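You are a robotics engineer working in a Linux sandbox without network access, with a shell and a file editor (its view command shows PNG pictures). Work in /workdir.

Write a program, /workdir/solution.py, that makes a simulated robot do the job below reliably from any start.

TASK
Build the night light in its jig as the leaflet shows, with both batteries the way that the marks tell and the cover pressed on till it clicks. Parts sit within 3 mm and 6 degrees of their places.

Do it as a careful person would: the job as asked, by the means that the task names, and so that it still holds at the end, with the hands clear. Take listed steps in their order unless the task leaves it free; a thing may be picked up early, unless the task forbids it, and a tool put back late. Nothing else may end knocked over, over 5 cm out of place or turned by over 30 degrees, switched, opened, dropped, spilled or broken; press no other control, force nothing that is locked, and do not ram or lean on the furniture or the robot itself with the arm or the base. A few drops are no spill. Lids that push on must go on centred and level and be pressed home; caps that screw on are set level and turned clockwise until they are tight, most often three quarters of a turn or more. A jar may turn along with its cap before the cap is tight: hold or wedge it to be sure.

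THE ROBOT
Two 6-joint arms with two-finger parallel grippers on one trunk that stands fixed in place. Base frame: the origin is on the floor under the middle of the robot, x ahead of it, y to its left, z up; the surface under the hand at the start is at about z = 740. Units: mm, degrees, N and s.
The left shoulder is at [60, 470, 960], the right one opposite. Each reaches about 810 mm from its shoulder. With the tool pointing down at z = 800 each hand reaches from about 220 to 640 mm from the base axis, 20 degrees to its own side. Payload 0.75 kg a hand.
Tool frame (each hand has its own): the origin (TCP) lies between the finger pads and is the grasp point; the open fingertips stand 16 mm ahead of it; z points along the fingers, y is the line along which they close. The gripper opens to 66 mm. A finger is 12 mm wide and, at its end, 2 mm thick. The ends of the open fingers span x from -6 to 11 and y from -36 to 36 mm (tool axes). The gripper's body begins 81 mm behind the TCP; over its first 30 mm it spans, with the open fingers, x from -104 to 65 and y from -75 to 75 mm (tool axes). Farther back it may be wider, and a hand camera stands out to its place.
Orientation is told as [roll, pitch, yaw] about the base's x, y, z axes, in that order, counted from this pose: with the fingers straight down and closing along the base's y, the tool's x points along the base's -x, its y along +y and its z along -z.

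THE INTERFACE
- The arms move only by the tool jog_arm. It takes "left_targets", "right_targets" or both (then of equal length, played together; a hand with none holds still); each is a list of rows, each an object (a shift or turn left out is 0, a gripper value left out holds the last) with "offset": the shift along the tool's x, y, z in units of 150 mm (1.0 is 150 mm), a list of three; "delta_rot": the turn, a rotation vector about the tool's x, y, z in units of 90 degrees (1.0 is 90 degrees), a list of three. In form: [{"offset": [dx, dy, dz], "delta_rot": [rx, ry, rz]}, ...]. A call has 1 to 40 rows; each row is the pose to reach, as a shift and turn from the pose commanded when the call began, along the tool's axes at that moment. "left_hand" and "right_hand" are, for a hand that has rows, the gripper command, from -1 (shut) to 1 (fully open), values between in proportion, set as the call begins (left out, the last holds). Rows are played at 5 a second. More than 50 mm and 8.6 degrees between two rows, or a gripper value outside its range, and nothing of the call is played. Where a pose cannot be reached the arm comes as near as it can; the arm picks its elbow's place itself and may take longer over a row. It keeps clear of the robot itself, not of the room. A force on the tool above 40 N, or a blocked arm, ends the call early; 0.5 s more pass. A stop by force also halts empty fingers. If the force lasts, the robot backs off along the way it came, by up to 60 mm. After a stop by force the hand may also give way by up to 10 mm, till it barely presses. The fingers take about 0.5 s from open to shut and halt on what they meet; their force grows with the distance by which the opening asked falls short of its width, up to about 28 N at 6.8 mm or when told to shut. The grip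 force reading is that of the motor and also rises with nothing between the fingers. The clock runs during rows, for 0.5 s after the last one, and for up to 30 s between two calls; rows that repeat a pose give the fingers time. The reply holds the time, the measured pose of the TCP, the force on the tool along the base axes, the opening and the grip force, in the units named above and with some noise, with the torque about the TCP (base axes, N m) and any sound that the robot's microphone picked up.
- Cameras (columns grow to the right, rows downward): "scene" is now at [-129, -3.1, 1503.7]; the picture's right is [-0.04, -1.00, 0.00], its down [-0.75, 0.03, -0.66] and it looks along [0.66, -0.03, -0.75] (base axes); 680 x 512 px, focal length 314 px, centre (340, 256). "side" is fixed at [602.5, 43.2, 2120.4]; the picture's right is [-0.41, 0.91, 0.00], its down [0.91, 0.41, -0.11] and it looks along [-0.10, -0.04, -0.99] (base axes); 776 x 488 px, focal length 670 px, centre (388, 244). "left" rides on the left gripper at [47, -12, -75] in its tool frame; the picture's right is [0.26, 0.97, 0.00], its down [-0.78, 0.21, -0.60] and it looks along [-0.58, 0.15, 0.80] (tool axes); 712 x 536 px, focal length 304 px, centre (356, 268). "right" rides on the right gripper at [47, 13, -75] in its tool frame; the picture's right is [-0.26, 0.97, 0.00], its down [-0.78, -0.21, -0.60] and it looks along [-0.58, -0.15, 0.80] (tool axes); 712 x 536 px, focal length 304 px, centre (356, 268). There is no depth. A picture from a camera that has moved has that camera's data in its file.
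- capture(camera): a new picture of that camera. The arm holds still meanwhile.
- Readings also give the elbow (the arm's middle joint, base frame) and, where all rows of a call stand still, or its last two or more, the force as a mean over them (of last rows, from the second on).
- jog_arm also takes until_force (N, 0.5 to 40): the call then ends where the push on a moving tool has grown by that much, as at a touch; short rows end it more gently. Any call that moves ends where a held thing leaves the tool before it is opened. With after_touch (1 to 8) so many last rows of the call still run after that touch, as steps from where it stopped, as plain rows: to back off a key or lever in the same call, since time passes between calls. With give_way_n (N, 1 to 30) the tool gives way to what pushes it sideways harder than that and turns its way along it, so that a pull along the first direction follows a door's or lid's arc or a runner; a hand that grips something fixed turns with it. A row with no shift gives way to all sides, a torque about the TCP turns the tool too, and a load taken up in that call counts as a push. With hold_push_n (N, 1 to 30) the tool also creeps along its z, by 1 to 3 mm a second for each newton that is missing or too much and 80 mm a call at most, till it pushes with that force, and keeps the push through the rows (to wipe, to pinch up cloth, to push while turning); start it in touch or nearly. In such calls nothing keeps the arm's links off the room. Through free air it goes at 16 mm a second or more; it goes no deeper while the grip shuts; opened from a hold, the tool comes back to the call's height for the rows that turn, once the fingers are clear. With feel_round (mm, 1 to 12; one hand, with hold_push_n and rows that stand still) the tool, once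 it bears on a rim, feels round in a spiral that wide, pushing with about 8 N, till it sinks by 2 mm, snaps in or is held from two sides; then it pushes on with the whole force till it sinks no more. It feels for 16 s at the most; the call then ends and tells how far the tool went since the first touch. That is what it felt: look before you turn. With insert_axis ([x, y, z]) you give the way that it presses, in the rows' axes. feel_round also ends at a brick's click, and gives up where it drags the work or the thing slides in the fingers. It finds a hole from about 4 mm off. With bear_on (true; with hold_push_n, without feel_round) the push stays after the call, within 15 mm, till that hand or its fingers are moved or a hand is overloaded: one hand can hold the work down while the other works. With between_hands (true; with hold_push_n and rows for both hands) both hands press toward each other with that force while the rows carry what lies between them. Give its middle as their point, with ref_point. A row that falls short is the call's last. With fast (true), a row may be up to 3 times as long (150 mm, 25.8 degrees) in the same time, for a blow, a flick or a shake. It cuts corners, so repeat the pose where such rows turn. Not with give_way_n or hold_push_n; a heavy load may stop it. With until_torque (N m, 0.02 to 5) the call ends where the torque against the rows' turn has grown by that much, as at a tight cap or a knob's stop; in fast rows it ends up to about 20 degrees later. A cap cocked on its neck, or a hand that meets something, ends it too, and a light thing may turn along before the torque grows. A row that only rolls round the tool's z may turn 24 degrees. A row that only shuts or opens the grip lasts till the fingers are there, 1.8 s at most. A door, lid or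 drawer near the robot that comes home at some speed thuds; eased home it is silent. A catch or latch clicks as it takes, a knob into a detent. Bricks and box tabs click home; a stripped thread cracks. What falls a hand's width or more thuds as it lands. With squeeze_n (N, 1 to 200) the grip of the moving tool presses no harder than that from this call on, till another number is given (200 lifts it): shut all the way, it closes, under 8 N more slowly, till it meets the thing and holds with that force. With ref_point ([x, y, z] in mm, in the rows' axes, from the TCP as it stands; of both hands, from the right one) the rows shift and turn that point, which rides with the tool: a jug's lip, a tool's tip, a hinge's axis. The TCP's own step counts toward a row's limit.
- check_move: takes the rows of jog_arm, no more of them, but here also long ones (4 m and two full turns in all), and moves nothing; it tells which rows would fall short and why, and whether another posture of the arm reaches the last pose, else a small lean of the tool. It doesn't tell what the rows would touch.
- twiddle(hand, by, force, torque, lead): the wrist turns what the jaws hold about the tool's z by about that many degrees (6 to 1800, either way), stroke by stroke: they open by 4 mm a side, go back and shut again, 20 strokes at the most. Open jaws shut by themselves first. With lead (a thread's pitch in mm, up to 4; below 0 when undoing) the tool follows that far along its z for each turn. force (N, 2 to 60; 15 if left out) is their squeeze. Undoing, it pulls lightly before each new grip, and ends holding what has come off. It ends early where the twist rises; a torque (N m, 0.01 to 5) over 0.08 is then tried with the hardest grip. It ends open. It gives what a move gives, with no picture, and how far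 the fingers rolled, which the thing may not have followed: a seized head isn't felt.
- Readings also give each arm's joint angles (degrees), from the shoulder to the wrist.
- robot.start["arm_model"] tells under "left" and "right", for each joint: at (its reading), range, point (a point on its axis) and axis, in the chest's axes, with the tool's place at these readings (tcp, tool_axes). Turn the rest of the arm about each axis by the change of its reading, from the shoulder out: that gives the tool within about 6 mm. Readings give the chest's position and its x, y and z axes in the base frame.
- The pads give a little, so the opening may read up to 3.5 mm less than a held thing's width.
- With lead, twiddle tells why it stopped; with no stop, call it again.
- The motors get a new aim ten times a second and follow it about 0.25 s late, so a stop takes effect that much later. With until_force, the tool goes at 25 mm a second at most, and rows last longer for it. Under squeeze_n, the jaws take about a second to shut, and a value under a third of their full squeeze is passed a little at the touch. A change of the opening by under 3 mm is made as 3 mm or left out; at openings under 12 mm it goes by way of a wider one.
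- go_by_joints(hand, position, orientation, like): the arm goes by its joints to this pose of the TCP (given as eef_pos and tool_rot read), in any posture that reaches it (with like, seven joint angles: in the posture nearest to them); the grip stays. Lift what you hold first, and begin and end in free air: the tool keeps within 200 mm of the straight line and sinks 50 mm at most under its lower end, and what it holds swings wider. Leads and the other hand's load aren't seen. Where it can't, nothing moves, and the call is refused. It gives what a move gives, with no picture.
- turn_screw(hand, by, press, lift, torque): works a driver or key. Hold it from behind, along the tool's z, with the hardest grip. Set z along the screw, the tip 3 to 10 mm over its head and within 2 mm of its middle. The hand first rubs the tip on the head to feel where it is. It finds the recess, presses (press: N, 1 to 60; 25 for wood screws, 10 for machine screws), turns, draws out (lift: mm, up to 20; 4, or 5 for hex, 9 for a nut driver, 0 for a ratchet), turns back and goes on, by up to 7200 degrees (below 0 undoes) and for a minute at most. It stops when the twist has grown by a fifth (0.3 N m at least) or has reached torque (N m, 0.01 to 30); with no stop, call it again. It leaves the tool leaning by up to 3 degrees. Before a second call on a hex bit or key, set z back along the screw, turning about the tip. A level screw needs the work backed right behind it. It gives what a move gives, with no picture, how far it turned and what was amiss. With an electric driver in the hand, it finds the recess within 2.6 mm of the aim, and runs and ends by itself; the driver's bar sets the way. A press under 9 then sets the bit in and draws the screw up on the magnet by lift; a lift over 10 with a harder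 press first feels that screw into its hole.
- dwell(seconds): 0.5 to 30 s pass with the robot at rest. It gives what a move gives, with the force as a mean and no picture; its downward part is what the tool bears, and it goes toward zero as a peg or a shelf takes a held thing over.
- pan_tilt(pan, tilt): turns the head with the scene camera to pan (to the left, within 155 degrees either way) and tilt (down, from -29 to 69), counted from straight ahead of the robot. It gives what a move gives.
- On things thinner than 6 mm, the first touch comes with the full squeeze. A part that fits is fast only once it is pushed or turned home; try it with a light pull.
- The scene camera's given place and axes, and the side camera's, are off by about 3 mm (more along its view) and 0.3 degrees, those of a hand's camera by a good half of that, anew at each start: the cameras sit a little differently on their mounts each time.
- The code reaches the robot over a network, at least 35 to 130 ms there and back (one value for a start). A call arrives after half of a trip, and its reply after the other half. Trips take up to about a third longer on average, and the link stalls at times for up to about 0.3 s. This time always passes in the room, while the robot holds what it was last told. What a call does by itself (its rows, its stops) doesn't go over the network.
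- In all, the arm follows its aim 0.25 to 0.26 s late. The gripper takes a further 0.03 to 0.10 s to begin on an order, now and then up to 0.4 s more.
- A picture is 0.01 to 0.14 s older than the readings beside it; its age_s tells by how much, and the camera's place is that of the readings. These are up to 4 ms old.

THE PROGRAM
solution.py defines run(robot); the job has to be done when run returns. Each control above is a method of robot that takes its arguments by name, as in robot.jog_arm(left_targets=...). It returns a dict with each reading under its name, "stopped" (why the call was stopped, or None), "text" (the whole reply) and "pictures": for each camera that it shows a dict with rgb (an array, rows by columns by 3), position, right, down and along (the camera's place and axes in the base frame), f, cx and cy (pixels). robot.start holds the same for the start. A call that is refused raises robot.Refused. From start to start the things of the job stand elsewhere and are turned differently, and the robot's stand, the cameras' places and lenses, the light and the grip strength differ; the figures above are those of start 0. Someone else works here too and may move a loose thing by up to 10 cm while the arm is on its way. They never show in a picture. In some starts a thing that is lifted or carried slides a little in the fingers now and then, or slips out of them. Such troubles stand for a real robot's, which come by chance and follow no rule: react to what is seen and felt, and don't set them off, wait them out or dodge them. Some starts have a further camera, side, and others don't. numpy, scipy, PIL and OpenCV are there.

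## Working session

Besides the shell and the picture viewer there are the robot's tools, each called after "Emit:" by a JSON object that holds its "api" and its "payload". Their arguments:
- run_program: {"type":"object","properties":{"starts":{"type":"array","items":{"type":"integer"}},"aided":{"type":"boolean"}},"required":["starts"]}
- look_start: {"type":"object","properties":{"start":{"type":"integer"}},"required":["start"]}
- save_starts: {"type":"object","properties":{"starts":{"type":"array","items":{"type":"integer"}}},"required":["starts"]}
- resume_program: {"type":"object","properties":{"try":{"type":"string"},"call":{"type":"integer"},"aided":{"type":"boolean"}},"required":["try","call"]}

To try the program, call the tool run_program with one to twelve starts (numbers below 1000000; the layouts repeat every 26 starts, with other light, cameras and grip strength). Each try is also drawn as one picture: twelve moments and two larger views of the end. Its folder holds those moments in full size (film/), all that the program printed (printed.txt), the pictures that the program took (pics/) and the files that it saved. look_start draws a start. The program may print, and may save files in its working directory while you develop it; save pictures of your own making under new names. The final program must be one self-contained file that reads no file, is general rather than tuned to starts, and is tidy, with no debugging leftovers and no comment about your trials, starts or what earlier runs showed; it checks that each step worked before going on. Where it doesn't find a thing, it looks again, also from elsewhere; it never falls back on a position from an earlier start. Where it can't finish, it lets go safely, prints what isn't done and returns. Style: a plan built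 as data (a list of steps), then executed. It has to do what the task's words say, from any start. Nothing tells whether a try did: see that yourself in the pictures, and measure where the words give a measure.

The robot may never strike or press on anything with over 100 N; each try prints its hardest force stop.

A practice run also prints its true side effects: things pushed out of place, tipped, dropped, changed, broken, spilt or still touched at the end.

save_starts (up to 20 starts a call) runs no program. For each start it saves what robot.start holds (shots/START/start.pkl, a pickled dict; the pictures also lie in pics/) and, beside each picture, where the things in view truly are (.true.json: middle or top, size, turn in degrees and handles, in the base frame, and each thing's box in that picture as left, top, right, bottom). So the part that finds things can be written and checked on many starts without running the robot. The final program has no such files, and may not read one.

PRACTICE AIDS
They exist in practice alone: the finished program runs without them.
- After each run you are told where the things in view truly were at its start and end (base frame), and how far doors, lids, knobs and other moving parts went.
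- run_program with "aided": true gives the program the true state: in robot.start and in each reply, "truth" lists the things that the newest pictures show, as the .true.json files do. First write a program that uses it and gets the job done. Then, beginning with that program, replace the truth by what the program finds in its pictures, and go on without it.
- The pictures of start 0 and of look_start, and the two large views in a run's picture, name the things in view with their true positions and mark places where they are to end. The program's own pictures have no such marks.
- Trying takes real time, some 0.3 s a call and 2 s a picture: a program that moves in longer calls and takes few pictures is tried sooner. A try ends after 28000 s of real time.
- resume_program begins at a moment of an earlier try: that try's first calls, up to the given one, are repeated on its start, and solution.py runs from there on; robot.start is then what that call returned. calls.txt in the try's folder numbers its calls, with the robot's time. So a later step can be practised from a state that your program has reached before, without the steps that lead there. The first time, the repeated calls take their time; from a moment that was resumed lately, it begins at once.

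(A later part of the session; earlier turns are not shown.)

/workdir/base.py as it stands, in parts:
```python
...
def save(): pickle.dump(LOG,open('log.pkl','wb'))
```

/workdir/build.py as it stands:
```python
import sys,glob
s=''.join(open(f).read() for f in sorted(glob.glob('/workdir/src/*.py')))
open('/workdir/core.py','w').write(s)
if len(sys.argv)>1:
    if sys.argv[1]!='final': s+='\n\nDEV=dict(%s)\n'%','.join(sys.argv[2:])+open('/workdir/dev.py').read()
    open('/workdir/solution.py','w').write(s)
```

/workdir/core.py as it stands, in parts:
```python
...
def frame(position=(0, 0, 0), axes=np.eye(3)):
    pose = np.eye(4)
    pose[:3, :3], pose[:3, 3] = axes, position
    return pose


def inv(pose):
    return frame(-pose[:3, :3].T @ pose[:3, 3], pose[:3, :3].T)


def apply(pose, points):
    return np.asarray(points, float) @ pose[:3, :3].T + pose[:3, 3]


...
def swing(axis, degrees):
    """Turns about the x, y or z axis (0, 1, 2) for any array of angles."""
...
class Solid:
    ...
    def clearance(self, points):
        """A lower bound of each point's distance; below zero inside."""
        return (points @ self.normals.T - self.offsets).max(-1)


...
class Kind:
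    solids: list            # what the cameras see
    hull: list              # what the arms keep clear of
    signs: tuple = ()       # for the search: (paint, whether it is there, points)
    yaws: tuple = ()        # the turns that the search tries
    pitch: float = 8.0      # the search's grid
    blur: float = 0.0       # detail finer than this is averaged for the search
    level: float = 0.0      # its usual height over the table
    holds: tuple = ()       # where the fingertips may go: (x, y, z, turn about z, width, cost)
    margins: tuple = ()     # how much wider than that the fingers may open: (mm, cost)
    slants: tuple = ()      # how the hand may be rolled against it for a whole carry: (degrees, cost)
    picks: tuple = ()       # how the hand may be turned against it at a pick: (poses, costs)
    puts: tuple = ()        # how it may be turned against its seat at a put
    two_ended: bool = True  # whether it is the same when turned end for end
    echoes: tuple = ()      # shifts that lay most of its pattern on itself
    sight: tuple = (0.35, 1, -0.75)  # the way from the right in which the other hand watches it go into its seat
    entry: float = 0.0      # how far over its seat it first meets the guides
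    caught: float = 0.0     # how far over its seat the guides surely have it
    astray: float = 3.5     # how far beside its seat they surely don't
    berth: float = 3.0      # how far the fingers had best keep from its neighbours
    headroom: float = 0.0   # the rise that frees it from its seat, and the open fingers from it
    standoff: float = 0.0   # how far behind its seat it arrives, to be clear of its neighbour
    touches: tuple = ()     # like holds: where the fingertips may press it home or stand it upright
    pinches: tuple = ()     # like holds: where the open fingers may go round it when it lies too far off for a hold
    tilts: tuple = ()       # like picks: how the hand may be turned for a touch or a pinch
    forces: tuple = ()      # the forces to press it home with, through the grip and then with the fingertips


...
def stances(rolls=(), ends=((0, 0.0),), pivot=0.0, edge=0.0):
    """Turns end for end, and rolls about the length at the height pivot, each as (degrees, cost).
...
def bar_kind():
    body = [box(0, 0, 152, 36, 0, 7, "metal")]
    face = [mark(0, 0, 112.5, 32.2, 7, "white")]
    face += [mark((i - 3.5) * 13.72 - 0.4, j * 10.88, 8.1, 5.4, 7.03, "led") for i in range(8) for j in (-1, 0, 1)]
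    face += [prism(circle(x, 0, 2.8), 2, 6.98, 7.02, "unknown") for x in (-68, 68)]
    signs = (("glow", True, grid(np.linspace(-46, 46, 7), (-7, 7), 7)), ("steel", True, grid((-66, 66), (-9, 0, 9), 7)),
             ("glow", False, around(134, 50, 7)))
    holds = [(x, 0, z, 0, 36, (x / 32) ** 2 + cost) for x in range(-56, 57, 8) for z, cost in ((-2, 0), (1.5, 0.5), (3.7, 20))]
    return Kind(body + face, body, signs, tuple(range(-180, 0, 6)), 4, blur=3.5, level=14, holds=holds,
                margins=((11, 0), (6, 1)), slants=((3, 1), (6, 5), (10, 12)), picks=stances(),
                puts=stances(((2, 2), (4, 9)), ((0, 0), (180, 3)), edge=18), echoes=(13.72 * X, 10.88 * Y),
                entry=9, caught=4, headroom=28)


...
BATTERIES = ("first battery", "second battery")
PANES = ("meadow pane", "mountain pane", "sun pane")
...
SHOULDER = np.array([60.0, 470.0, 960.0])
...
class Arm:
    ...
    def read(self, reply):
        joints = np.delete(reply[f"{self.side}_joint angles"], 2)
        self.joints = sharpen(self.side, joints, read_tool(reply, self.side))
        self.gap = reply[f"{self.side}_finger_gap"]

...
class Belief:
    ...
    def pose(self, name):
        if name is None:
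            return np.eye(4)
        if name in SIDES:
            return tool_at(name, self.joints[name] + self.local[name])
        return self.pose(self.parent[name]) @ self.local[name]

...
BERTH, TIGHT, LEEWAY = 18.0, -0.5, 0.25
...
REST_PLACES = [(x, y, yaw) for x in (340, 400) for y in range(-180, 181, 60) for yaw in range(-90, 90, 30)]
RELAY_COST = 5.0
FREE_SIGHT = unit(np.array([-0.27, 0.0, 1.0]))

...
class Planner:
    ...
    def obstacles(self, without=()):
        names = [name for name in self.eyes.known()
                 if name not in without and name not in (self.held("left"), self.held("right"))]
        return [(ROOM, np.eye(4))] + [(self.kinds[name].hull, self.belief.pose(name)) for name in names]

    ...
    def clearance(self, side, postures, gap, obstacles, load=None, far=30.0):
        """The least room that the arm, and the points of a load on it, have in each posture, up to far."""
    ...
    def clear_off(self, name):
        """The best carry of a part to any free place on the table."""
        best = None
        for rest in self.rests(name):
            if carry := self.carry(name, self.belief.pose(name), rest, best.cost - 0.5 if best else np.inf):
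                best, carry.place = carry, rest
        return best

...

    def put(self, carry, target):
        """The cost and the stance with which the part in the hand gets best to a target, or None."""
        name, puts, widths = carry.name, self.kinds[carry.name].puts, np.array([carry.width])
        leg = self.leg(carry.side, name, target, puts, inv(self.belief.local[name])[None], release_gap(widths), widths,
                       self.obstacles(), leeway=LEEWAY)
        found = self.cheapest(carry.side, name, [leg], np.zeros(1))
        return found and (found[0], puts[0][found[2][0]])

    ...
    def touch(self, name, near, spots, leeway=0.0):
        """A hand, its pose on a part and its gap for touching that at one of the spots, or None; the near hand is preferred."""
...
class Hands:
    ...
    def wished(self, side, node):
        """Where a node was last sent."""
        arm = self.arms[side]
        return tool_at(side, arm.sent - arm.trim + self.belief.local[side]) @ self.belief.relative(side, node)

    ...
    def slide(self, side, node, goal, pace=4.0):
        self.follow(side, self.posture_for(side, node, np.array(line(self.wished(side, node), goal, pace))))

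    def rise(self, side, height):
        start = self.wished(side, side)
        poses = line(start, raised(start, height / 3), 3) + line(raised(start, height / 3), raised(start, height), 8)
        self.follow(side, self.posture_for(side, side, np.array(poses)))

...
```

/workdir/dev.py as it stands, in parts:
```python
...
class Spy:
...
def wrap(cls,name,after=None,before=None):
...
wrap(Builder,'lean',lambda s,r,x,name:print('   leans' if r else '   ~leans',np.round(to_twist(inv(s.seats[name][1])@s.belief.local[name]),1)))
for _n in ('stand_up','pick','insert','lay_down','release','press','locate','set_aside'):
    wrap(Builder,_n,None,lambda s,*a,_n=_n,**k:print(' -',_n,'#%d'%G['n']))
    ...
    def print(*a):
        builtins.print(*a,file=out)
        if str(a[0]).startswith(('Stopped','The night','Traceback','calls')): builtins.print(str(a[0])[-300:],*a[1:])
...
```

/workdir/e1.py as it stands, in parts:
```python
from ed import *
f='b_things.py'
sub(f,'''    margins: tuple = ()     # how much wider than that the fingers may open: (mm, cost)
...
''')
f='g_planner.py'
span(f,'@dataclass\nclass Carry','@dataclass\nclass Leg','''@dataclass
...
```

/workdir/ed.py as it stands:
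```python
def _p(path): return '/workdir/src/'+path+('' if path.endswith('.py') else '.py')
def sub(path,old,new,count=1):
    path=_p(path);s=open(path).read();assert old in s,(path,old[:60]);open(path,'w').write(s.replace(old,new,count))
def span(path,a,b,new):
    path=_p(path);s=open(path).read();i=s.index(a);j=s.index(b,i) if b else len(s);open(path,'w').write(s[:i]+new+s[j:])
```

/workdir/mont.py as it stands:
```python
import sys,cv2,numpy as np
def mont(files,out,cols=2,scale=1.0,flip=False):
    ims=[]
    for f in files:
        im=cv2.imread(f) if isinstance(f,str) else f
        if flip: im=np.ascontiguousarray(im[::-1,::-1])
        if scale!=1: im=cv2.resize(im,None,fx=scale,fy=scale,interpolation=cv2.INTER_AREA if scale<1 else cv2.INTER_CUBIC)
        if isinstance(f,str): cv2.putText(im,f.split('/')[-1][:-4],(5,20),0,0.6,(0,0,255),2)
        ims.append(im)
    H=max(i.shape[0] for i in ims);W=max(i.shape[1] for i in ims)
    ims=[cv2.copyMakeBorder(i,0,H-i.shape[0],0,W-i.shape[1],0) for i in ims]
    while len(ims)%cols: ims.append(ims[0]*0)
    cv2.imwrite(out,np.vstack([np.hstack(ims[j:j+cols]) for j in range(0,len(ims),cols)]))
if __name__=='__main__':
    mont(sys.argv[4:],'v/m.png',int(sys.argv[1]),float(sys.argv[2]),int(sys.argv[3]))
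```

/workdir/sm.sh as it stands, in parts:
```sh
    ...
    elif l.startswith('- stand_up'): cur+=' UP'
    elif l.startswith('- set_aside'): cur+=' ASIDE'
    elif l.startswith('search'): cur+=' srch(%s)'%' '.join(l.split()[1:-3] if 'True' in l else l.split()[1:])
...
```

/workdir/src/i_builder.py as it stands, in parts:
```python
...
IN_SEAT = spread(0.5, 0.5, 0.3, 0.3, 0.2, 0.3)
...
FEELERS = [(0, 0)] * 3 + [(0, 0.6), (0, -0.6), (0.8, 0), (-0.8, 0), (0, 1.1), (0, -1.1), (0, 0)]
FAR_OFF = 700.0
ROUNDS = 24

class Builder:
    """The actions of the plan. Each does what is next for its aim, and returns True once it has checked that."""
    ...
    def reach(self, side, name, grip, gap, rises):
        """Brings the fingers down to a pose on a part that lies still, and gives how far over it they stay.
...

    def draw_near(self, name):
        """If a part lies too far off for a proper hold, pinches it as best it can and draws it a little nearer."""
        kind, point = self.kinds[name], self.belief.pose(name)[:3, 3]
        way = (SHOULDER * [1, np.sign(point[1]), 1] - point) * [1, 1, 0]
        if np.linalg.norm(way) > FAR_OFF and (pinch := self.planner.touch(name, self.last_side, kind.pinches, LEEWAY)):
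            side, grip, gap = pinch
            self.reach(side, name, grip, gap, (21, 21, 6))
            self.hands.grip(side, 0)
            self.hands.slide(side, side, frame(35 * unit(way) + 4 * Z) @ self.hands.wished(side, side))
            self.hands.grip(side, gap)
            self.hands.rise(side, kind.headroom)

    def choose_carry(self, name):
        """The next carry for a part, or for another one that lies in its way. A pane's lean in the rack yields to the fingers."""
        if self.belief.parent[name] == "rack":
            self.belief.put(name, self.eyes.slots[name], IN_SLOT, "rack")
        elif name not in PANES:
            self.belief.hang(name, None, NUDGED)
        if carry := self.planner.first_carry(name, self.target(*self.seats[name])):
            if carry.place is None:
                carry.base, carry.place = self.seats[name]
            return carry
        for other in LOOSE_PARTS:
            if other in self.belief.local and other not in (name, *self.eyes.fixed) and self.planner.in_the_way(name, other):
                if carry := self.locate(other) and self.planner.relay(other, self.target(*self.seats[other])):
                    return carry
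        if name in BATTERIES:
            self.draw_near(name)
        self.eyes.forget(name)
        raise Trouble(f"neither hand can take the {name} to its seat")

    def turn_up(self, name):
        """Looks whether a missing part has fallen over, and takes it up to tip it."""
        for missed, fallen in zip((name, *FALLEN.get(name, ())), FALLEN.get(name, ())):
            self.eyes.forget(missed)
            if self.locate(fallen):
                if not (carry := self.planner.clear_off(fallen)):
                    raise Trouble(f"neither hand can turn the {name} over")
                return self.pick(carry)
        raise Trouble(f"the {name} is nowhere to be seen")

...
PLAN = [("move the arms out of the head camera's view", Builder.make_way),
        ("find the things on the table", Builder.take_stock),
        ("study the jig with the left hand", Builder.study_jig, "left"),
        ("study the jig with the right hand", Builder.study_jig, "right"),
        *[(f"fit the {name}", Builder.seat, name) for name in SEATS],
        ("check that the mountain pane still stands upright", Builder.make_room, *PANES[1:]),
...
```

View /workdir/runs/056_start2017/film.png

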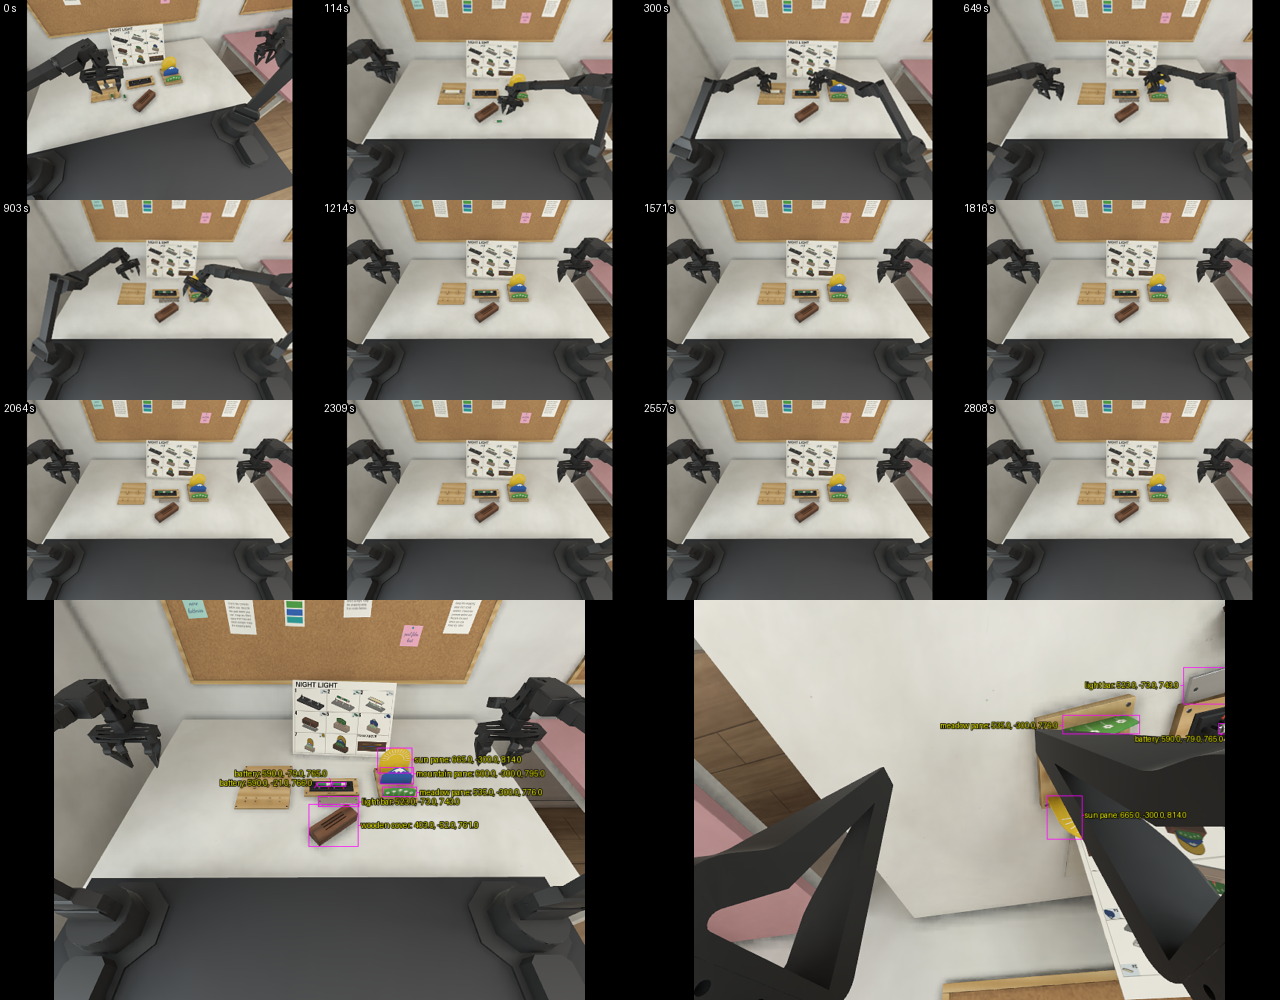

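```bash
cd /workdir && ls runs/056_start2017/pics | grep png | sed -n 56,72p | tr '\n' ' '; grep -n "def " exp.py | head -20; sed -n 1,140p src/f_eyes.py
```

```text
205_right.png 217_right.png 220_scene.png 222_right.png 224_right.png 227_right.png 230_left.png 232_left.png 234_left.png 237_left.png 239_right.png 241_right.png 243_right.png 245_right.png 250_scene.png 252_right.png 256_scene.png 2:def sweep(b):
8:    def at(off,twice=True):
13:    def pane(): return [t for t in G['truth'] if t['name']==name][0]['centre'][0]-[t for t in G['truth'] if 'cover' in t['name']][0]['centre'][0]-12


# ---------------------------------------------------------------- looking

FIXED = spread(9, 9, 0.7, 0.15, 0.15, 3)
IN_SLOT = spread(1, 0.6, 0.4, 3, 0.4, 0.6)
LET_GO = spread(1.5, 1, 1.5, 1.5, 2, 1)
NUDGED = spread(0.1, 0.1, 0.1, 0.2, 0.2, 0.1)
BENT = spread(3, 3, 3, 1, 1, 1)
PADS, TAPER = frame((3, 0, 10)), 0.09
PINCHED = spread(1, 0.4, 1, 1, 2, 0.7)
SLID = spread(5, 0.8, 5, 2, 8, 1.5)
GREEN = -8 * X
END_FOR_END = placed(*2 * GREEN, 180)
FEW = 12


def loose_doubt(name):
    return spread(8, 8, 5, 0.1 if name in BATTERIES else 4, 10 if name in BATTERIES else 4, 9)


def pad_doubt(hold, doubt):
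    """Carries a doubt about a held part from the finger pads to the part's own frame."""
    lever = adjoint(inv(hold) @ PADS)
    return lever @ doubt @ lever.T


class Eyes:
    """Takes pictures and keeps the belief in step with them."""

    def __init__(self, arms, belief, kinds):
        self.arms, self.belief, self.kinds = arms, belief, kinds
        self.whites, self.mounts, self.votes, self.slots, self.spare_leads = {}, {}, {}, {}, {}
        self.fixed, self.view = set(FIXTURES), None

    def known(self):
        return [name for name in self.kinds if name in self.belief.local]

    def in_hand(self, name):
        return self.belief.parent[name] in ("left hand", "right hand")

    def update(self):
        for side in SIDES:
            self.belief.follow(side, self.arms[side].joints)

    def capture(self, side):
        view = View(self.arms.picture(side), self.whites.get(side))
        self.whites[side], arm = view.white, self.arms[side]
        if side not in self.mounts:
            self.mounts[side] = inv(tool_at(side, arm.joints)) @ view.pose
            self.belief.put(f"{side} camera", self.mounts[side], MOUNT_ERROR, f"{side} hand")
        arm.joints = sharpen(side, arm.joints, view.pose @ inv(self.mounts[side]))
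        self.update()
        return view

    def scene(self, camera, side=None, without=()):
        """All that is known, as shapes and poses in the frame of a camera at that pose."""
        shapes = [(ROOM, np.eye(4))]
        shapes += [(self.kinds[name].solids, self.belief.pose(name)) for name in self.known() if name not in without]
        for owner in SIDES:
            if f"{owner} hand" not in without:
                fingers = finger_solids(round(2 * self.arms[owner].gap) / 2)
                shapes.append((fingers + GRIPPER_BODY * (owner != side), self.belief.pose(f"{owner} hand")))
        return [(solids, inv(camera) @ pose) for solids, pose in shapes]

    def fit(self, view, side, name):
        """The best match near where the belief has a thing, from several beginnings where that is vague."""
        camera, kind = f"{side} camera", self.kinds.get(name)
        solids = kind.solids if kind else finger_solids(round(2 * self.arms[side].gap) / 2)
        guess, doubt = self.belief.relative(camera, name), self.belief.relative_doubt(camera, name) + MODEL_ERROR
        match = partial(Fit, view, solids, guess, doubt, self.scene(self.belief.pose(camera), side, (name,)))
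        fits, best = [match(guess, 1)], partial(max, key=attrgetter("merit"))
        if fits[0].expected < FEW:
            return fits[0]
        if fits[0].share < 0.8:
            scale = np.repeat([1, np.radians(solids[0].radius)], 3)
            sizes, ways = np.linalg.eigh(doubt * np.outer(scale, scale))
            fits += [match(guess @ from_twist(sign * np.sqrt(size) * way / scale), 0.6)
                     for size, way in zip(sizes[3:], ways.T[3:]) if size > 2.5 ** 2 for sign in (-1.3, 1.3)]
        for echo in kind.echoes if kind else ():
            if unit(echo) @ doubt[:3, :3] @ unit(echo) > 1.5 ** 2:
                pose = best(fits).pose
                fits += [match(pose @ frame(sign * echo), 0.3) for sign in (-1, 1)]
        return best(fits)

    def suspect(self, side, name):
        """Which frame may have moved, and how much, when a thing is not quite where it should be."""
        if name in ("tray", "rack"):
            return name, FIXED
        if name in self.fixed or name not in self.kinds:
            return f"{side} hand", BENT
        return name, pad_doubt(self.belief.local[name], SLID) if self.in_hand(name) else loose_doubt(name)

    def is_mirage(self, name, pose):
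        """Whether a part can't be at this pose: it would be sunk in the table, or it is only the other battery, in its bay."""
        if name in BATTERIES and any(np.linalg.norm(apply(pose, GREEN) - apply(self.belief.pose(other), GREEN)) < 12
                                     for other in self.fixed.intersection(BATTERIES) - {name}):
            return True
        return pose[2, 3] + self.kinds[name].hull[0].corners[:, 2].min() < TABLE_TOP - 10

    def track(self, view, side, name):
        """Refines a thing's pose. True if it was seen, False if it is missing, None if it is out of sight."""
        camera = f"{side} camera"
        if np.linalg.norm(self.belief.relative(camera, name)[:3, 3]) > 420:
            return None
        movable = name in self.kinds and name not in self.fixed
        if movable:
            self.belief.loosen(name, pad_doubt(self.belief.local[name], NUDGED) if self.in_hand(name) else NUDGED)
        fit = self.fit(view, side, name)
        edge_on = name in PANES and abs(unit(self.belief.relative(name, camera)[:3, 3] - 40 * Z)[1]) < 0.3
        if fit.expected < FEW or edge_on and (fit.share < 0.8 or fit.surprise > 3):
            return None
        if fit.share < (0.92 if movable and self.kinds[name].echoes else 0.7) or fit.surprise > 3.5:
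            doubt = self.belief.doubt.copy()
            self.belief.loosen(*self.suspect(side, name))
            second = self.fit(view, side, name)
            gain = min(0.15 * fit.count, 0.4 * (fit.expected - fit.count)) + 4 if fit.surprise <= 3.5 else -fit.count / 4
            if second.share > 0.62 and second.count > fit.count + gain:
                fit = second
            else:
                self.belief.doubt = doubt
        if fit.share < 0.55 or fit.surprise > 5 or movable and self.is_mirage(name, self.belief.pose(camera) @ fit.pose):
            return False
        self.belief.learn(camera, name, fit)
        if movable and self.belief.parent[name] is None:
            self.ground(name)
        return True

    def floor(self, name, pose):
        """The heights that a part's origin would have on each bit of the ground under and round it."""
        corners = self.kinds[name].hull[0].corners
        (length, width, _), bottom = corners.max(0) + 5, corners[:, 2].min()
        eye = pose[:3, 3] + 3000 * Z
        rays = unit(apply(pose, grid(np.linspace(-length, length, 45), np.linspace(-width, width, 7), bottom)) - eye)
        others = [(self.kinds[other].hull, self.belief.pose(other)) for other in self.known()
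                  if other != name and not self.in_hand(other)]
        return eye[2] + cast(others + [(ROOM, np.eye(4))], eye, rays)[0] * rays[:, 2] - bottom

    def ground(self, name):
        """Takes in that a loose thing lies flat on the lowest ground, unless something higher may prop it up."""
```

```bash
cd /workdir && python - <<'P'
from PIL import Image
import glob
fs=sorted(glob.glob('runs/056_start2017/pics/*.png'))
print([f.split('/')[-1] for f in fs[50:58]])
sel=[f for f in fs if 200<=int(f.split('/')[-1].split('_')[0])<=218][-2:]+[f for f in fs if int(f.split('/')[-1].split('_')[0])==252]
ims=[Image.open(f).convert('RGB').resize((534,402)) for f in sel];print(sel)
o=Image.new('RGB',(534*len(ims),402))
for i,m in enumerate(ims): o.paste(m,(534*i,0))
o.save('v/slip2017.png')
P
```

```text
['180_left.png', '187_left.png', '197_right.png', '201_right.png', '203_right.png', '205_right.png', '217_right.png', '220_scene.png']
['runs/056_start2017/pics/205_right.png', 'runs/056_start2017/pics/217_right.png', 'runs/056_start2017/pics/252_right.png']
```

View /workdir/v/slip2017.png

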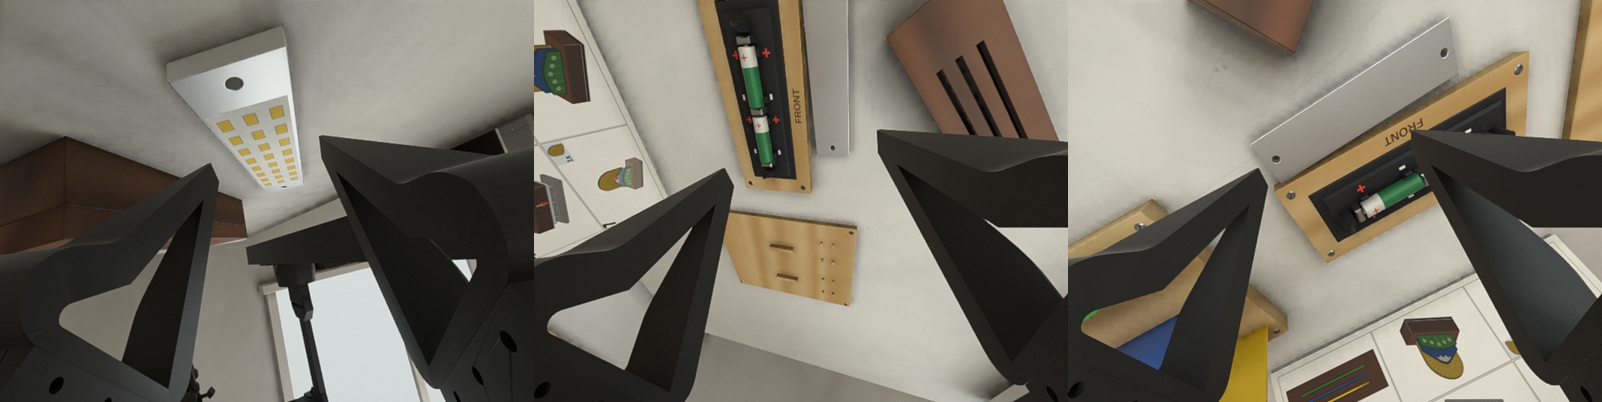

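```bash
cd /workdir && python - <<'P'
from ed import sub
import re
sub('b_things','''    pinches: tuple = ()     # like holds: where the open fingers may go round it when it lies too far off for a hold
''','''    pinches: tuple = ()     # like holds: where the open fingers may go round it to budge it, if its top is too narrow
''')
sub('b_things','''                entry=9, caught=4, headroom=28)''','''                entry=9, caught=4, headroom=28, tilts=stances())''')
sub('g_planner','''RELAY_COST = 5.0
''','''RELAY_COST, EASY_REACH = 5.0, 660.0
''')
sub('g_planner','''    def put(self, carry, target):''','''    def way_out(self, name):
        """The best short shift over the table for a part, away from its neighbours and into easy reach, or None."""
        points, others, offers = apply(self.belief.pose(name), self.skins[name]), self.obstacles((name,))[1:], []
        for shift in 35 * swing(2, np.arange(0, 360, 15))[:, :3, 0]:
            shifted = points + shift + 3 * Z
            room = min(solid.clearance(apply(inv(pose), shifted)).min() for solids, pose in others for solid in solids)
            distance = np.linalg.norm(np.abs(shifted.mean(0)[:2]) - SHOULDER[:2])
            offers += [(max(distance, EASY_REACH) - min(room, 25), shift)] * int(room > 1.5)
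        return min(offers, key=itemgetter(0))[1] if offers else None

    def put(self, carry, target):''')
s=open('src/i_builder.py').read()
a=s.index('    def draw_near');b=s.index('    def choose_carry')
s=s[:a]+'''    def budge(self, name):
        """Draws a part that neither hand can take to a better place, in a pinch or under the fingertips."""
        kind, shift = self.kinds[name], self.planner.way_out(name)
        half, _, top = kind.hull[0].corners.max(0)
        spots = kind.pinches or [(x * half, 0, top - 4, yaw, 0, abs(x)) for x in (-0.6, -0.3, 0, 0.3, 0.6) for yaw in (0, 45, 90, 135)]
        if shift is not None and (touch := self.planner.touch(name, self.last_side, spots, LEEWAY)):
            side, grip, gap = touch
            self.reach(side, name, grip, gap, (24, 16, 8))
            self.hands.grip(side, 0)
            self.hands.slide(side, side, frame(shift) @ self.hands.wished(side, side))
            self.hands.grip(side, gap)
            self.hands.rise(side, kind.headroom)

'''+s[b:]
s=s.replace('''        if name in BATTERIES:
            self.draw_near(name)
''','''        if name not in PANES:
            self.budge(name)
''').replace('FAR_OFF = 700.0\n','')
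s=s.replace('''                if not (carry := self.planner.clear_off(fallen)):
''','''                if not (carry := self.planner.clear_off(fallen)):
                    self.budge(fallen)
''')
open('src/i_builder.py','w').write(s)
open('exp.py','a').write('''

def after_batteries():
    study=Builder.study_jig
    def study_jig(self,side):
        self.reds+=50
        for n in BATTERIES: self.belief.put(n,self.seats[n][1],IN_SEAT,'jig');self.eyes.fixed.add(n)
        return study(self,side)
    study_jig.__name__='study_jig'
    PLAN[:]=[(p[0],study_jig,*p[2:]) if p[1] is study else p for p in PLAN]
''')
d=open('dev.py').read()
if 'way_out' not in d:
    d=d.replace("for _n in ('stand_up',","wrap(Planner,'way_out',lambda s,r,x,name:print('   way out',r))\nfor _n in ('budge','stand_up',")
    open('dev.py','w').write(d)
P
sed -i "s/    elif l.startswith('- set_aside'): cur+=' ASIDE'/    elif l.startswith('- set_aside'): cur+=' ASIDE'\n    elif l.startswith('- budge'): cur+=' BUDGE'/" sm.sh
sed -n 1,12p exp.py; python build.py dev "patch='after_batteries'" rounds=8 && python -c "import solution" && echo ok
```

```text
def sweep(b):
    name='sun pane'; base,place=b.seats[name]
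    b.belief.put(name,place,IN_SLOT,base)
    side,grip,gap=b.planner.touch(name,b.last_side)
    b.reach(side,name,grip,gap,(24,16,8))
    hand=f'{side} hand'
    def at(off,twice=True):
        g=b.belief.pose(name)@frame(off*Y)@grip
        b.hands.come(side,hand,raised(g,.5),7)
        if twice: b.hands.trim(side,hand,g,0.7); b.hands.come(side,hand,raised(g,.5),7)
        return (inv(b.belief.pose(name))@b.belief.pose(hand))[1,3]-grip[1,3]
ok
```

Emit:
{"api": "resume_program", "payload": {"try": "056_start2017", "call": 183, "aided": true}}

```text
start 2017: the program ran to its end; ended at 1489 s after 327 calls; force stops 0; side effects: none; picture: runs/057_start2017/film.png
truly, at the start (base frame, mm): light bar middle [600.0, 210.0, 759.0], turned -90.0 degrees; meadow pane middle [535.0, -300.0, 776.0], turned -90.0 degrees; mountain pane middle [600.0, -300.0, 795.0], turned -90.0 degrees; sun pane middle [665.0, -300.0, 814.0], turned -90.0 degrees; battery middle [471.0, 78.0, 747.0], turned -175.0 degrees; battery middle [491.0, 163.0, 755.0], turned -173.0 degrees; wooden cover middle [403.0, -52.0, 761.0], turned 128.0 degrees
truly, at the end (base frame, mm): 
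Stopped because neither hand can turn the light bar over. Not done: fit the light bar; fit the cover; fit the meadow pane; fit the mountain pane; fit the sun pane; check that the mountain pane still stands upright; make sure of the mountain pane; make sure of the sun pane; take the hands clear
calls 327 pictures 133 real 1813 cpu 567 MB 313
```

```bash
cd /workdir && cp old/solution_056.py solution.py && ./sm.sh 057 | cut -c1-900; grep -v '~' runs/057_start2017/dev.txt | grep -v 'light bar False *$' | grep -v '^ look' | sed -n 1,50p | cut -c1-190
```

```text
== 0 make_way #0
== 1 take_stock #4
 survey 0 (#6) jig 600 -49 -90; tray 607 214 -90; rack 609 -298 -91; leafle 790 -94 -93; cover 408 -50 129; light  651 46 -99; first  588 -18 -116; second 588 -75 -116
== 2 study_jig left #6
== 3 study_jig right #14
== 4 seat first battery #23
== 5 seat second battery #23
== 6 seat light bar #23
 - locate #23
    ?9 light bar False 0.09 of 385 s2.4 / 0.05 of 385 s1.5 moved [0. 0. 0. 0. 0. 0.] vs truth [127.6 118.7  12.5] -12.5
 survey 10 (#28) light  650 45 -97
    ?11 light bar False 0.09 of 392 s2.2 / 0.10 of 416 s1.6 moved [0. 0. 0. 0. 0. 0.] vs truth [126.6 118.2  12.6] -10.0
    ?12 light bar False 0.03 of 347 s4.0 / 0.04 of 266 s2.5 moved [0. 0. 0. 0. 0. 0.] vs truth [125.2 -83.6  12.6] 3.4
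    ?13 light bar False 0.06 of 331 s2.6 / 0.06 of 270 s2.4 moved [0. 0. 0. 0. 0. 0.] vs truth [  46.7 -105.5   12.7] 48.1
 - locate #50
 survey 22 (#54) upturn 525 -78 -88
    ?23 upturned light bar True 0.70 of 175 s1.0 / 0.69 of 171 s0.8 moved [-2.7 -3.1 -0.6 -0.2  0.2  1.2] vs truth [-1.2 -2.1 -3.3] -0.1
   plan NONE (39 s)
 - budge #56
   way out [-17.5  30.3   0. ]
    ?24 upturned light bar True 0.22 of 62 s0.2 / 0.80 of 196 s0.5 moved [ 0.8 -1.   2.1  1.1 -0.6  0.1] vs truth [-2.3 -3.2 -1.2] 0.0
    ?25 upturned light bar False 0.32 of 63 s0.2 / 0.48 of 62 s0.4 moved [0. 0. 0. 0. 0. 0.] vs truth [-2.3 -3.2 -1.1] 0.0
   TROUBLE #62 the upturned light bar is not where it was
 - locate #62
 survey 26 (#65) light  649 45 -98
    ?27 light bar False 0.10 of 418 s0.9 / 0.01 of 134 s3.2 moved [0. 0. 0. 0. 0. 0.] vs truth [126.3 118.2  13.3] -10.7
    ?28 light bar False 0.02 of 305 s3.1 / 0.00 of 259 s3.1 moved [0. 0. 0. 0. 0. 0.] vs truth [   4.  -104.1    0.5] 42.1
    ?28 cover True 0.24 of 41 s0.2 / 1.00 of 44 s0.5 moved [-3.8  0.1  0.  -0.   0.1  0.2] vs truth [-2.7 -1.7  0.2] 0.1
    ?29 light bar False 0.04 of 345 s3.2 / 0.10 of 352 s2.9 moved [0. 0. 0. 0. 0. 0.] vs truth [124.4 -83.6  13.3] 3.2
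 - locate #88
 survey 38 (#92) upturn 525 -68 -87
   plan NONE (36 s)
 - budge #94
   way out [-17.5  30.3   0. ]
    ?40 upturned light bar False 0.06 of 92 s0.1 / 0.21 of 92 s0.7 moved [0. 0. 0. 0. 0. 0.] vs truth [-1.3 -2.5 -3.3] -0.0
   TROUBLE #98 the upturned light bar is not where it was
 - locate #98
 survey 41 (#101) light  649 45 -97
    ?42 light bar False 0.10 of 422 s1.3 / 0.06 of 332 s2.3 moved [0. 0. 0. 0. 0. 0.] vs truth [125.9 118.2  13.7] -10.4
    ?43 light bar False 0.03 of 306 s3.4 / 0.03 of 249 s3.6 moved [0. 0. 0. 0. 0. 0.] vs truth [   4.  -104.     0.5] 42.3
    ?44 light bar False 0.04 of 360 s3.5 / 0.02 of 302 s3.0 moved [0. 0. 0. 0. 0. 0.] vs truth [  45.3 -104.4   13.9] 47.9
 - locate #124
 survey 53 (#128) upturn 525 -68 -87
   plan NONE (37 s)
 - budge #130
   way out [-17.5  30.3   0. ]
    ?55 upturned light bar False 0.04 of 137 s0.2 / 0.11 of 80 s1.6 moved [0. 0. 0. 0. 0. 0.] vs truth [-1.3 -2.6 -3.2] 0.1
   TROUBLE #134 the upturned light bar is not where it was
 - locate #134
 survey 56 (#137) light  649 45 -97Traceback (most recent call last):
  File "<stdin>", line 9, in <module>
TypeError: 'NoneType' object is not subscriptable
```

```bash
cd /workdir && cat ov.py; grep -n "upturned light bar\|budge\|TROUBLE\|way out\|survey.*upturn" runs/057_start2017/dev.txt | sed -n 1,60p | cut -c1-170; sed -n 93,125p core.py
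```

```text
"""python ov.py run look... : overlays"""
import pickle,sys,glob,os
from core import *
from mont import mont
np.set_printoptions(precision=2,suppress=True,linewidth=200)
class Fake: pass
def load(run): return pickle.load(open(glob.glob(f'/workdir/runs/{run}*/log.pkl')[0] if not os.path.exists(f'/workdir/runs/{run}') else f'/workdir/runs/{run}/log.pkl','rb'))
KINDS=make_kinds()
def restore(l,key='before'):
    st=l.get(key) or l['before']
    import copy;st=copy.deepcopy(st)
    arms=Arms.__new__(Arms);arms.arms={}
    for s,d in st['arms'].items(): a=Arm.__new__(Arm);a.__dict__=d;arms.arms[s]=a
    b=Belief.__new__(Belief);b.__dict__=st['belief']
    e=Eyes(arms,b,KINDS);e.whites=st['whites'];e.mounts=st['mounts'];e.__dict__.update(st.get('eyes',{}))
    pic=dict(l['pic']);pic['rgb']=cv2.imdecode(pic['rgb'],1)
    return e,View(pic,st['whites'].get(l['side'])),pic
def draw(e,view,pic,side,names=None,scale=2,crop=None,size=None,lines=True):
    cam=view.pose if side=='scene' else e.belief.pose(side+' camera')
    im=cv2.resize(np.ascontiguousarray(pic['rgb'][:,:,::-1]),None,fx=scale,fy=scale,interpolation=cv2.INTER_CUBIC)
    for n in (names or e.known()+([side+' hand'] if side!='scene' else []))*lines:
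        solids=e.kinds[n].solids if n in e.kinds else finger_solids(round(2*e.arms[side].gap)/2)
        if n=='leaflet': solids=[Solid(solids[0].corners[:4],solids[0].corners[4:],'led')]
        pts,pix,nor,paints,w=view.trace(solids,inv(cam)@e.belief.pose(n),e.scene(cam,side,(n,)),3)
        for p in pix: cv2.circle(im,tuple(np.round(((p+.5)*scale-.5)*8).astype(int)),7,(255,0,255) if n in FIXTURES else (0,0,255),-1,cv2.LINE_AA,3)
    if crop is not None:
        c=view.project(apply(inv(cam),crop))*scale;c=np.clip(c,np.array(size)/2,np.array(im.shape[1::-1])-np.array(size)/2)
        im=cv2.getRectSubPix(im,size,(float(round(c[0])),float(round(c[1]))))
    return im if side=='scene' else np.ascontiguousarray(im[::-1,::-1])
if __name__=='__main__':
    opts=dict(a.split('=') for a in sys.argv[1:] if '=' in a);ims=[]
    for a in [a for a in sys.argv[1:] if '=' not in a]:
        if not a.isdigit(): L=load(a)['looks'];run=a;continue
        l=L[int(a)];e,view,pic=restore(l,opts.get('key','after'))
        at=opts.get('at');at=l['tracked'][-1] if at=='last' else at and next(n for n in e.known() if at in n)
        im=draw(e,view,pic,l['side'],None,float(opts.get('scale',1)),at and apply(e.belief.pose(at),[0,0,float(opts.get('z',0))]),tuple(map(int,opts.get('size','600x450').split('x'))),opts.get('lines','1')=='1')
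        cv2.putText(im,run.split('start')[-1]+':'+a+l['side'][0],(5,20),0,0.6,(255,0,0),2);ims.append(im)
    mont(ims,'v/m.png',int(opts.get('cols',2)))
73: survey 22 (#54) upturn 525 -78 -88
76:    ?23 upturned light bar True 0.70 of 175 s1.0 / 0.69 of 171 s0.8 moved [-2.7 -3.1 -0.6 -0.2  0.2  1.2] vs truth [-1.2 -2.1 -3.3] -0.1
79: - budge #56
80:   way out [-17.5  30.3   0. ]
83:    ?24 upturned light bar True 0.22 of 62 s0.2 / 0.80 of 196 s0.5 moved [ 0.8 -1.   2.1  1.1 -0.6  0.1] vs truth [-2.3 -3.2 -1.2] 0.0
86:    ?25 upturned light bar False 0.32 of 63 s0.2 / 0.48 of 62 s0.4 moved [0. 0. 0. 0. 0. 0.] vs truth [-2.3 -3.2 -1.1] 0.0
87:   TROUBLE #62 the upturned light bar is not where it was
131: survey 38 (#92) upturn 525 -68 -87
134:    ~39 upturned light bar True 0.70 of 159 s1.4 moved [ 7.4 -3.9 -0.6 -0.1  0.1 -0.2] vs truth [-1.4 -2.4 -3.3] -0.1
137: - budge #94
138:   way out [-17.5  30.3   0. ]
141:    ?40 upturned light bar False 0.06 of 92 s0.1 / 0.21 of 92 s0.7 moved [0. 0. 0. 0. 0. 0.] vs truth [-1.3 -2.5 -3.3] -0.0
142:   TROUBLE #98 the upturned light bar is not where it was
186: survey 53 (#128) upturn 525 -68 -87
189:    ~54 upturned light bar True 0.72 of 179 s1.4 moved [ 7.  -3.7 -0.4 -0.2  0.2  0. ] vs truth [-1.3 -2.5 -3.2] 0.0
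192: - budge #130
193:   way out [-17.5  30.3   0. ]
196:    ?55 upturned light bar False 0.04 of 137 s0.2 / 0.11 of 80 s1.6 moved [0. 0. 0. 0. 0. 0.] vs truth [-1.3 -2.6 -3.2] 0.1
197:   TROUBLE #134 the upturned light bar is not where it was
241: survey 68 (#164) upturn 526 -74 -89
244:    ?69 upturned light bar True 0.70 of 180 s1.1 / 0.69 of 176 s0.8 moved [ 1.3 -4.1 -0.3 -0.2  0.2  2.1] vs truth [-1.3 -2.6 -3.2] 0.0
247: - budge #166
248:   way out [-17.5  30.3   0. ]
251:    ?70 upturned light bar False 0.15 of 115 s0.8 / 0.26 of 75 s1.7 moved [0. 0. 0. 0. 0. 0.] vs truth [-1.3 -2.6 -3.2] 0.0
252:   TROUBLE #171 the upturned light bar is not where it was
296: survey 83 (#201) upturn 526 -76 -89
299:    ~84 upturned light bar True 0.72 of 185 s1.0 moved [-0.2 -4.1 -0.2 -0.2  0.2  2.4] vs truth [-1.2 -2.7 -3.2] 0.1
302: - budge #203
303:   way out [-17.5  30.3   0. ]
306:    ?85 upturned light bar False 0.05 of 109 s0.1 / 0.15 of 63 s1.4 moved [0. 0. 0. 0. 0. 0.] vs truth [-1.2 -2.7 -3.2] 0.1
307:   TROUBLE #207 the upturned light bar is not where it was
351: survey 98 (#237) upturn 524 -68 -86
354:    ~99 upturned light bar True 0.74 of 190 s1.4 moved [ 7.4 -3.  -0.2 -0.2  0.3 -0.9] vs truth [-1.1 -2.7 -3.1] 0.1
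357: - budge #239
358:   way out [-17.5  30.3   0. ]
361:    ?100 upturned light bar False 0.25 of 62 s0.4 / 0.50 of 58 s0.9 moved [0. 0. 0. 0. 0. 0.] vs truth [-1.1 -2.7 -3.1] 0.1
362:   TROUBLE #243 the upturned light bar is not where it was
406: survey 113 (#273) upturn 524 -69 -87
409:    ~114 upturned light bar True 0.71 of 178 s1.3 moved [ 6.8 -2.9 -0.2 -0.2  0.2 -0.2] vs truth [-1.1 -2.6 -3.1] 0.1
412: - budge #275
413:   way out [-17.5  30.3   0. ]
416:    ?115 upturned light bar False 0.20 of 158 s1.4 / 0.41 of 89 s0.8 moved [0. 0. 0. 0. 0. 0.] vs truth [-1.1 -2.6 -3.1] 0.1
417:   TROUBLE #279 the upturned light bar is not where it was
462: survey 128 (#309) upturn 524 -69 -86
465:    ~129 upturned light bar True 0.73 of 180 s1.3 moved [ 6.8 -2.4 -0.2 -0.2  0.2 -0.9] vs truth [-1.1 -2.6 -3.2] 0.1
468: - budge #311
469:   way out [-17.5  30.3   0. ]
473:    ?130 upturned light bar True 0.61 of 129 s2.3 / 0.82 of 134 s0.5 moved [ 2.1  0.9 -1.5  0.6 -0.1 -0.5] vs truth [-0.6 -5.  -3.5] -0.3
476:    ~131 upturned light bar True 0.87 of 126 s1.1 moved [ 0.2  0.1 -0.2  0.  -0.1  0. ] vs truth [-0.5 -5.1 -3.5] -0.4
479:    ~132 upturned light bar True 0.86 of 120 s2.2 moved [ 0.4 -0.  -0.2  0.   0.1  0. ] vs truth [-0.4 -5.4 -3.5] -0.4
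481:   TROUBLE #326 neither hand can turn the light bar over
# Colours as shares of the table's white, and how far brightness (as a logarithm) and hue may stray.
PAINTS = {
    "table": ((0.85, 0.85, 0.85), 0.45, 0.045),
    "wood": ((0.82, 0.63, 0.37), 0.45, 0.045),
    "black": ((0.19, 0.19, 0.20), 0.55, 0.05),
    "red": ((0.95, 0.33, 0.26), 0.5, 0.12),
    "white": ((0.95, 0.95, 0.95), 0.4, 0.05),
    "metal": ((0.62, 0.60, 0.60), 0.6, 0.05),
    "brown": ((0.48, 0.32, 0.25), 0.5, 0.045),
    "hollow": ((0.2, 0.13, 0.1), 0.6, 0.06),
    "slot": ((0.10, 0.08, 0.06), 0.6, 0.08),
    "cell": ((0.17, 0.46, 0.28), 0.55, 0.07),
    "led": ((0.98, 0.80, 0.25), 0.35, 0.09),
    "green": ((0.30, 0.56, 0.26), 0.5, 0.06),
    "blue": ((0.22, 0.38, 0.75), 0.5, 0.08),
    "yellow": ((0.95, 0.77, 0.18), 0.45, 0.06),
    "walnut": ((0.42, 0.29, 0.22), 0.3, 0.025),
    "moss": ((0.26, 0.50, 0.33), 0.5, 0.055),
    "glow": ((1.05, 1.02, 0.94), 0.1, 0.013),
    "steel": ((0.67, 0.61, 0.56), 0.16, 0.02),
    "zinc": ((0.69, 0.67, 0.645), 0.12, 0.022),
    "paper": ((0.95, 0.95, 0.95), 0.14, 0.03),
    "finger": ((0.19, 0.19, 0.19), 0.7, 0.05),
    "unknown": ((0.5, 0.5, 0.5), 1e3, 1e3),
}
PAINT = {name: index for index, name in enumerate(PAINTS)}


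class Solid:
    """A convex body between two rings of corners."""

    def __init__(self, low, high, paint, traced=True):
        n = len(low)
```

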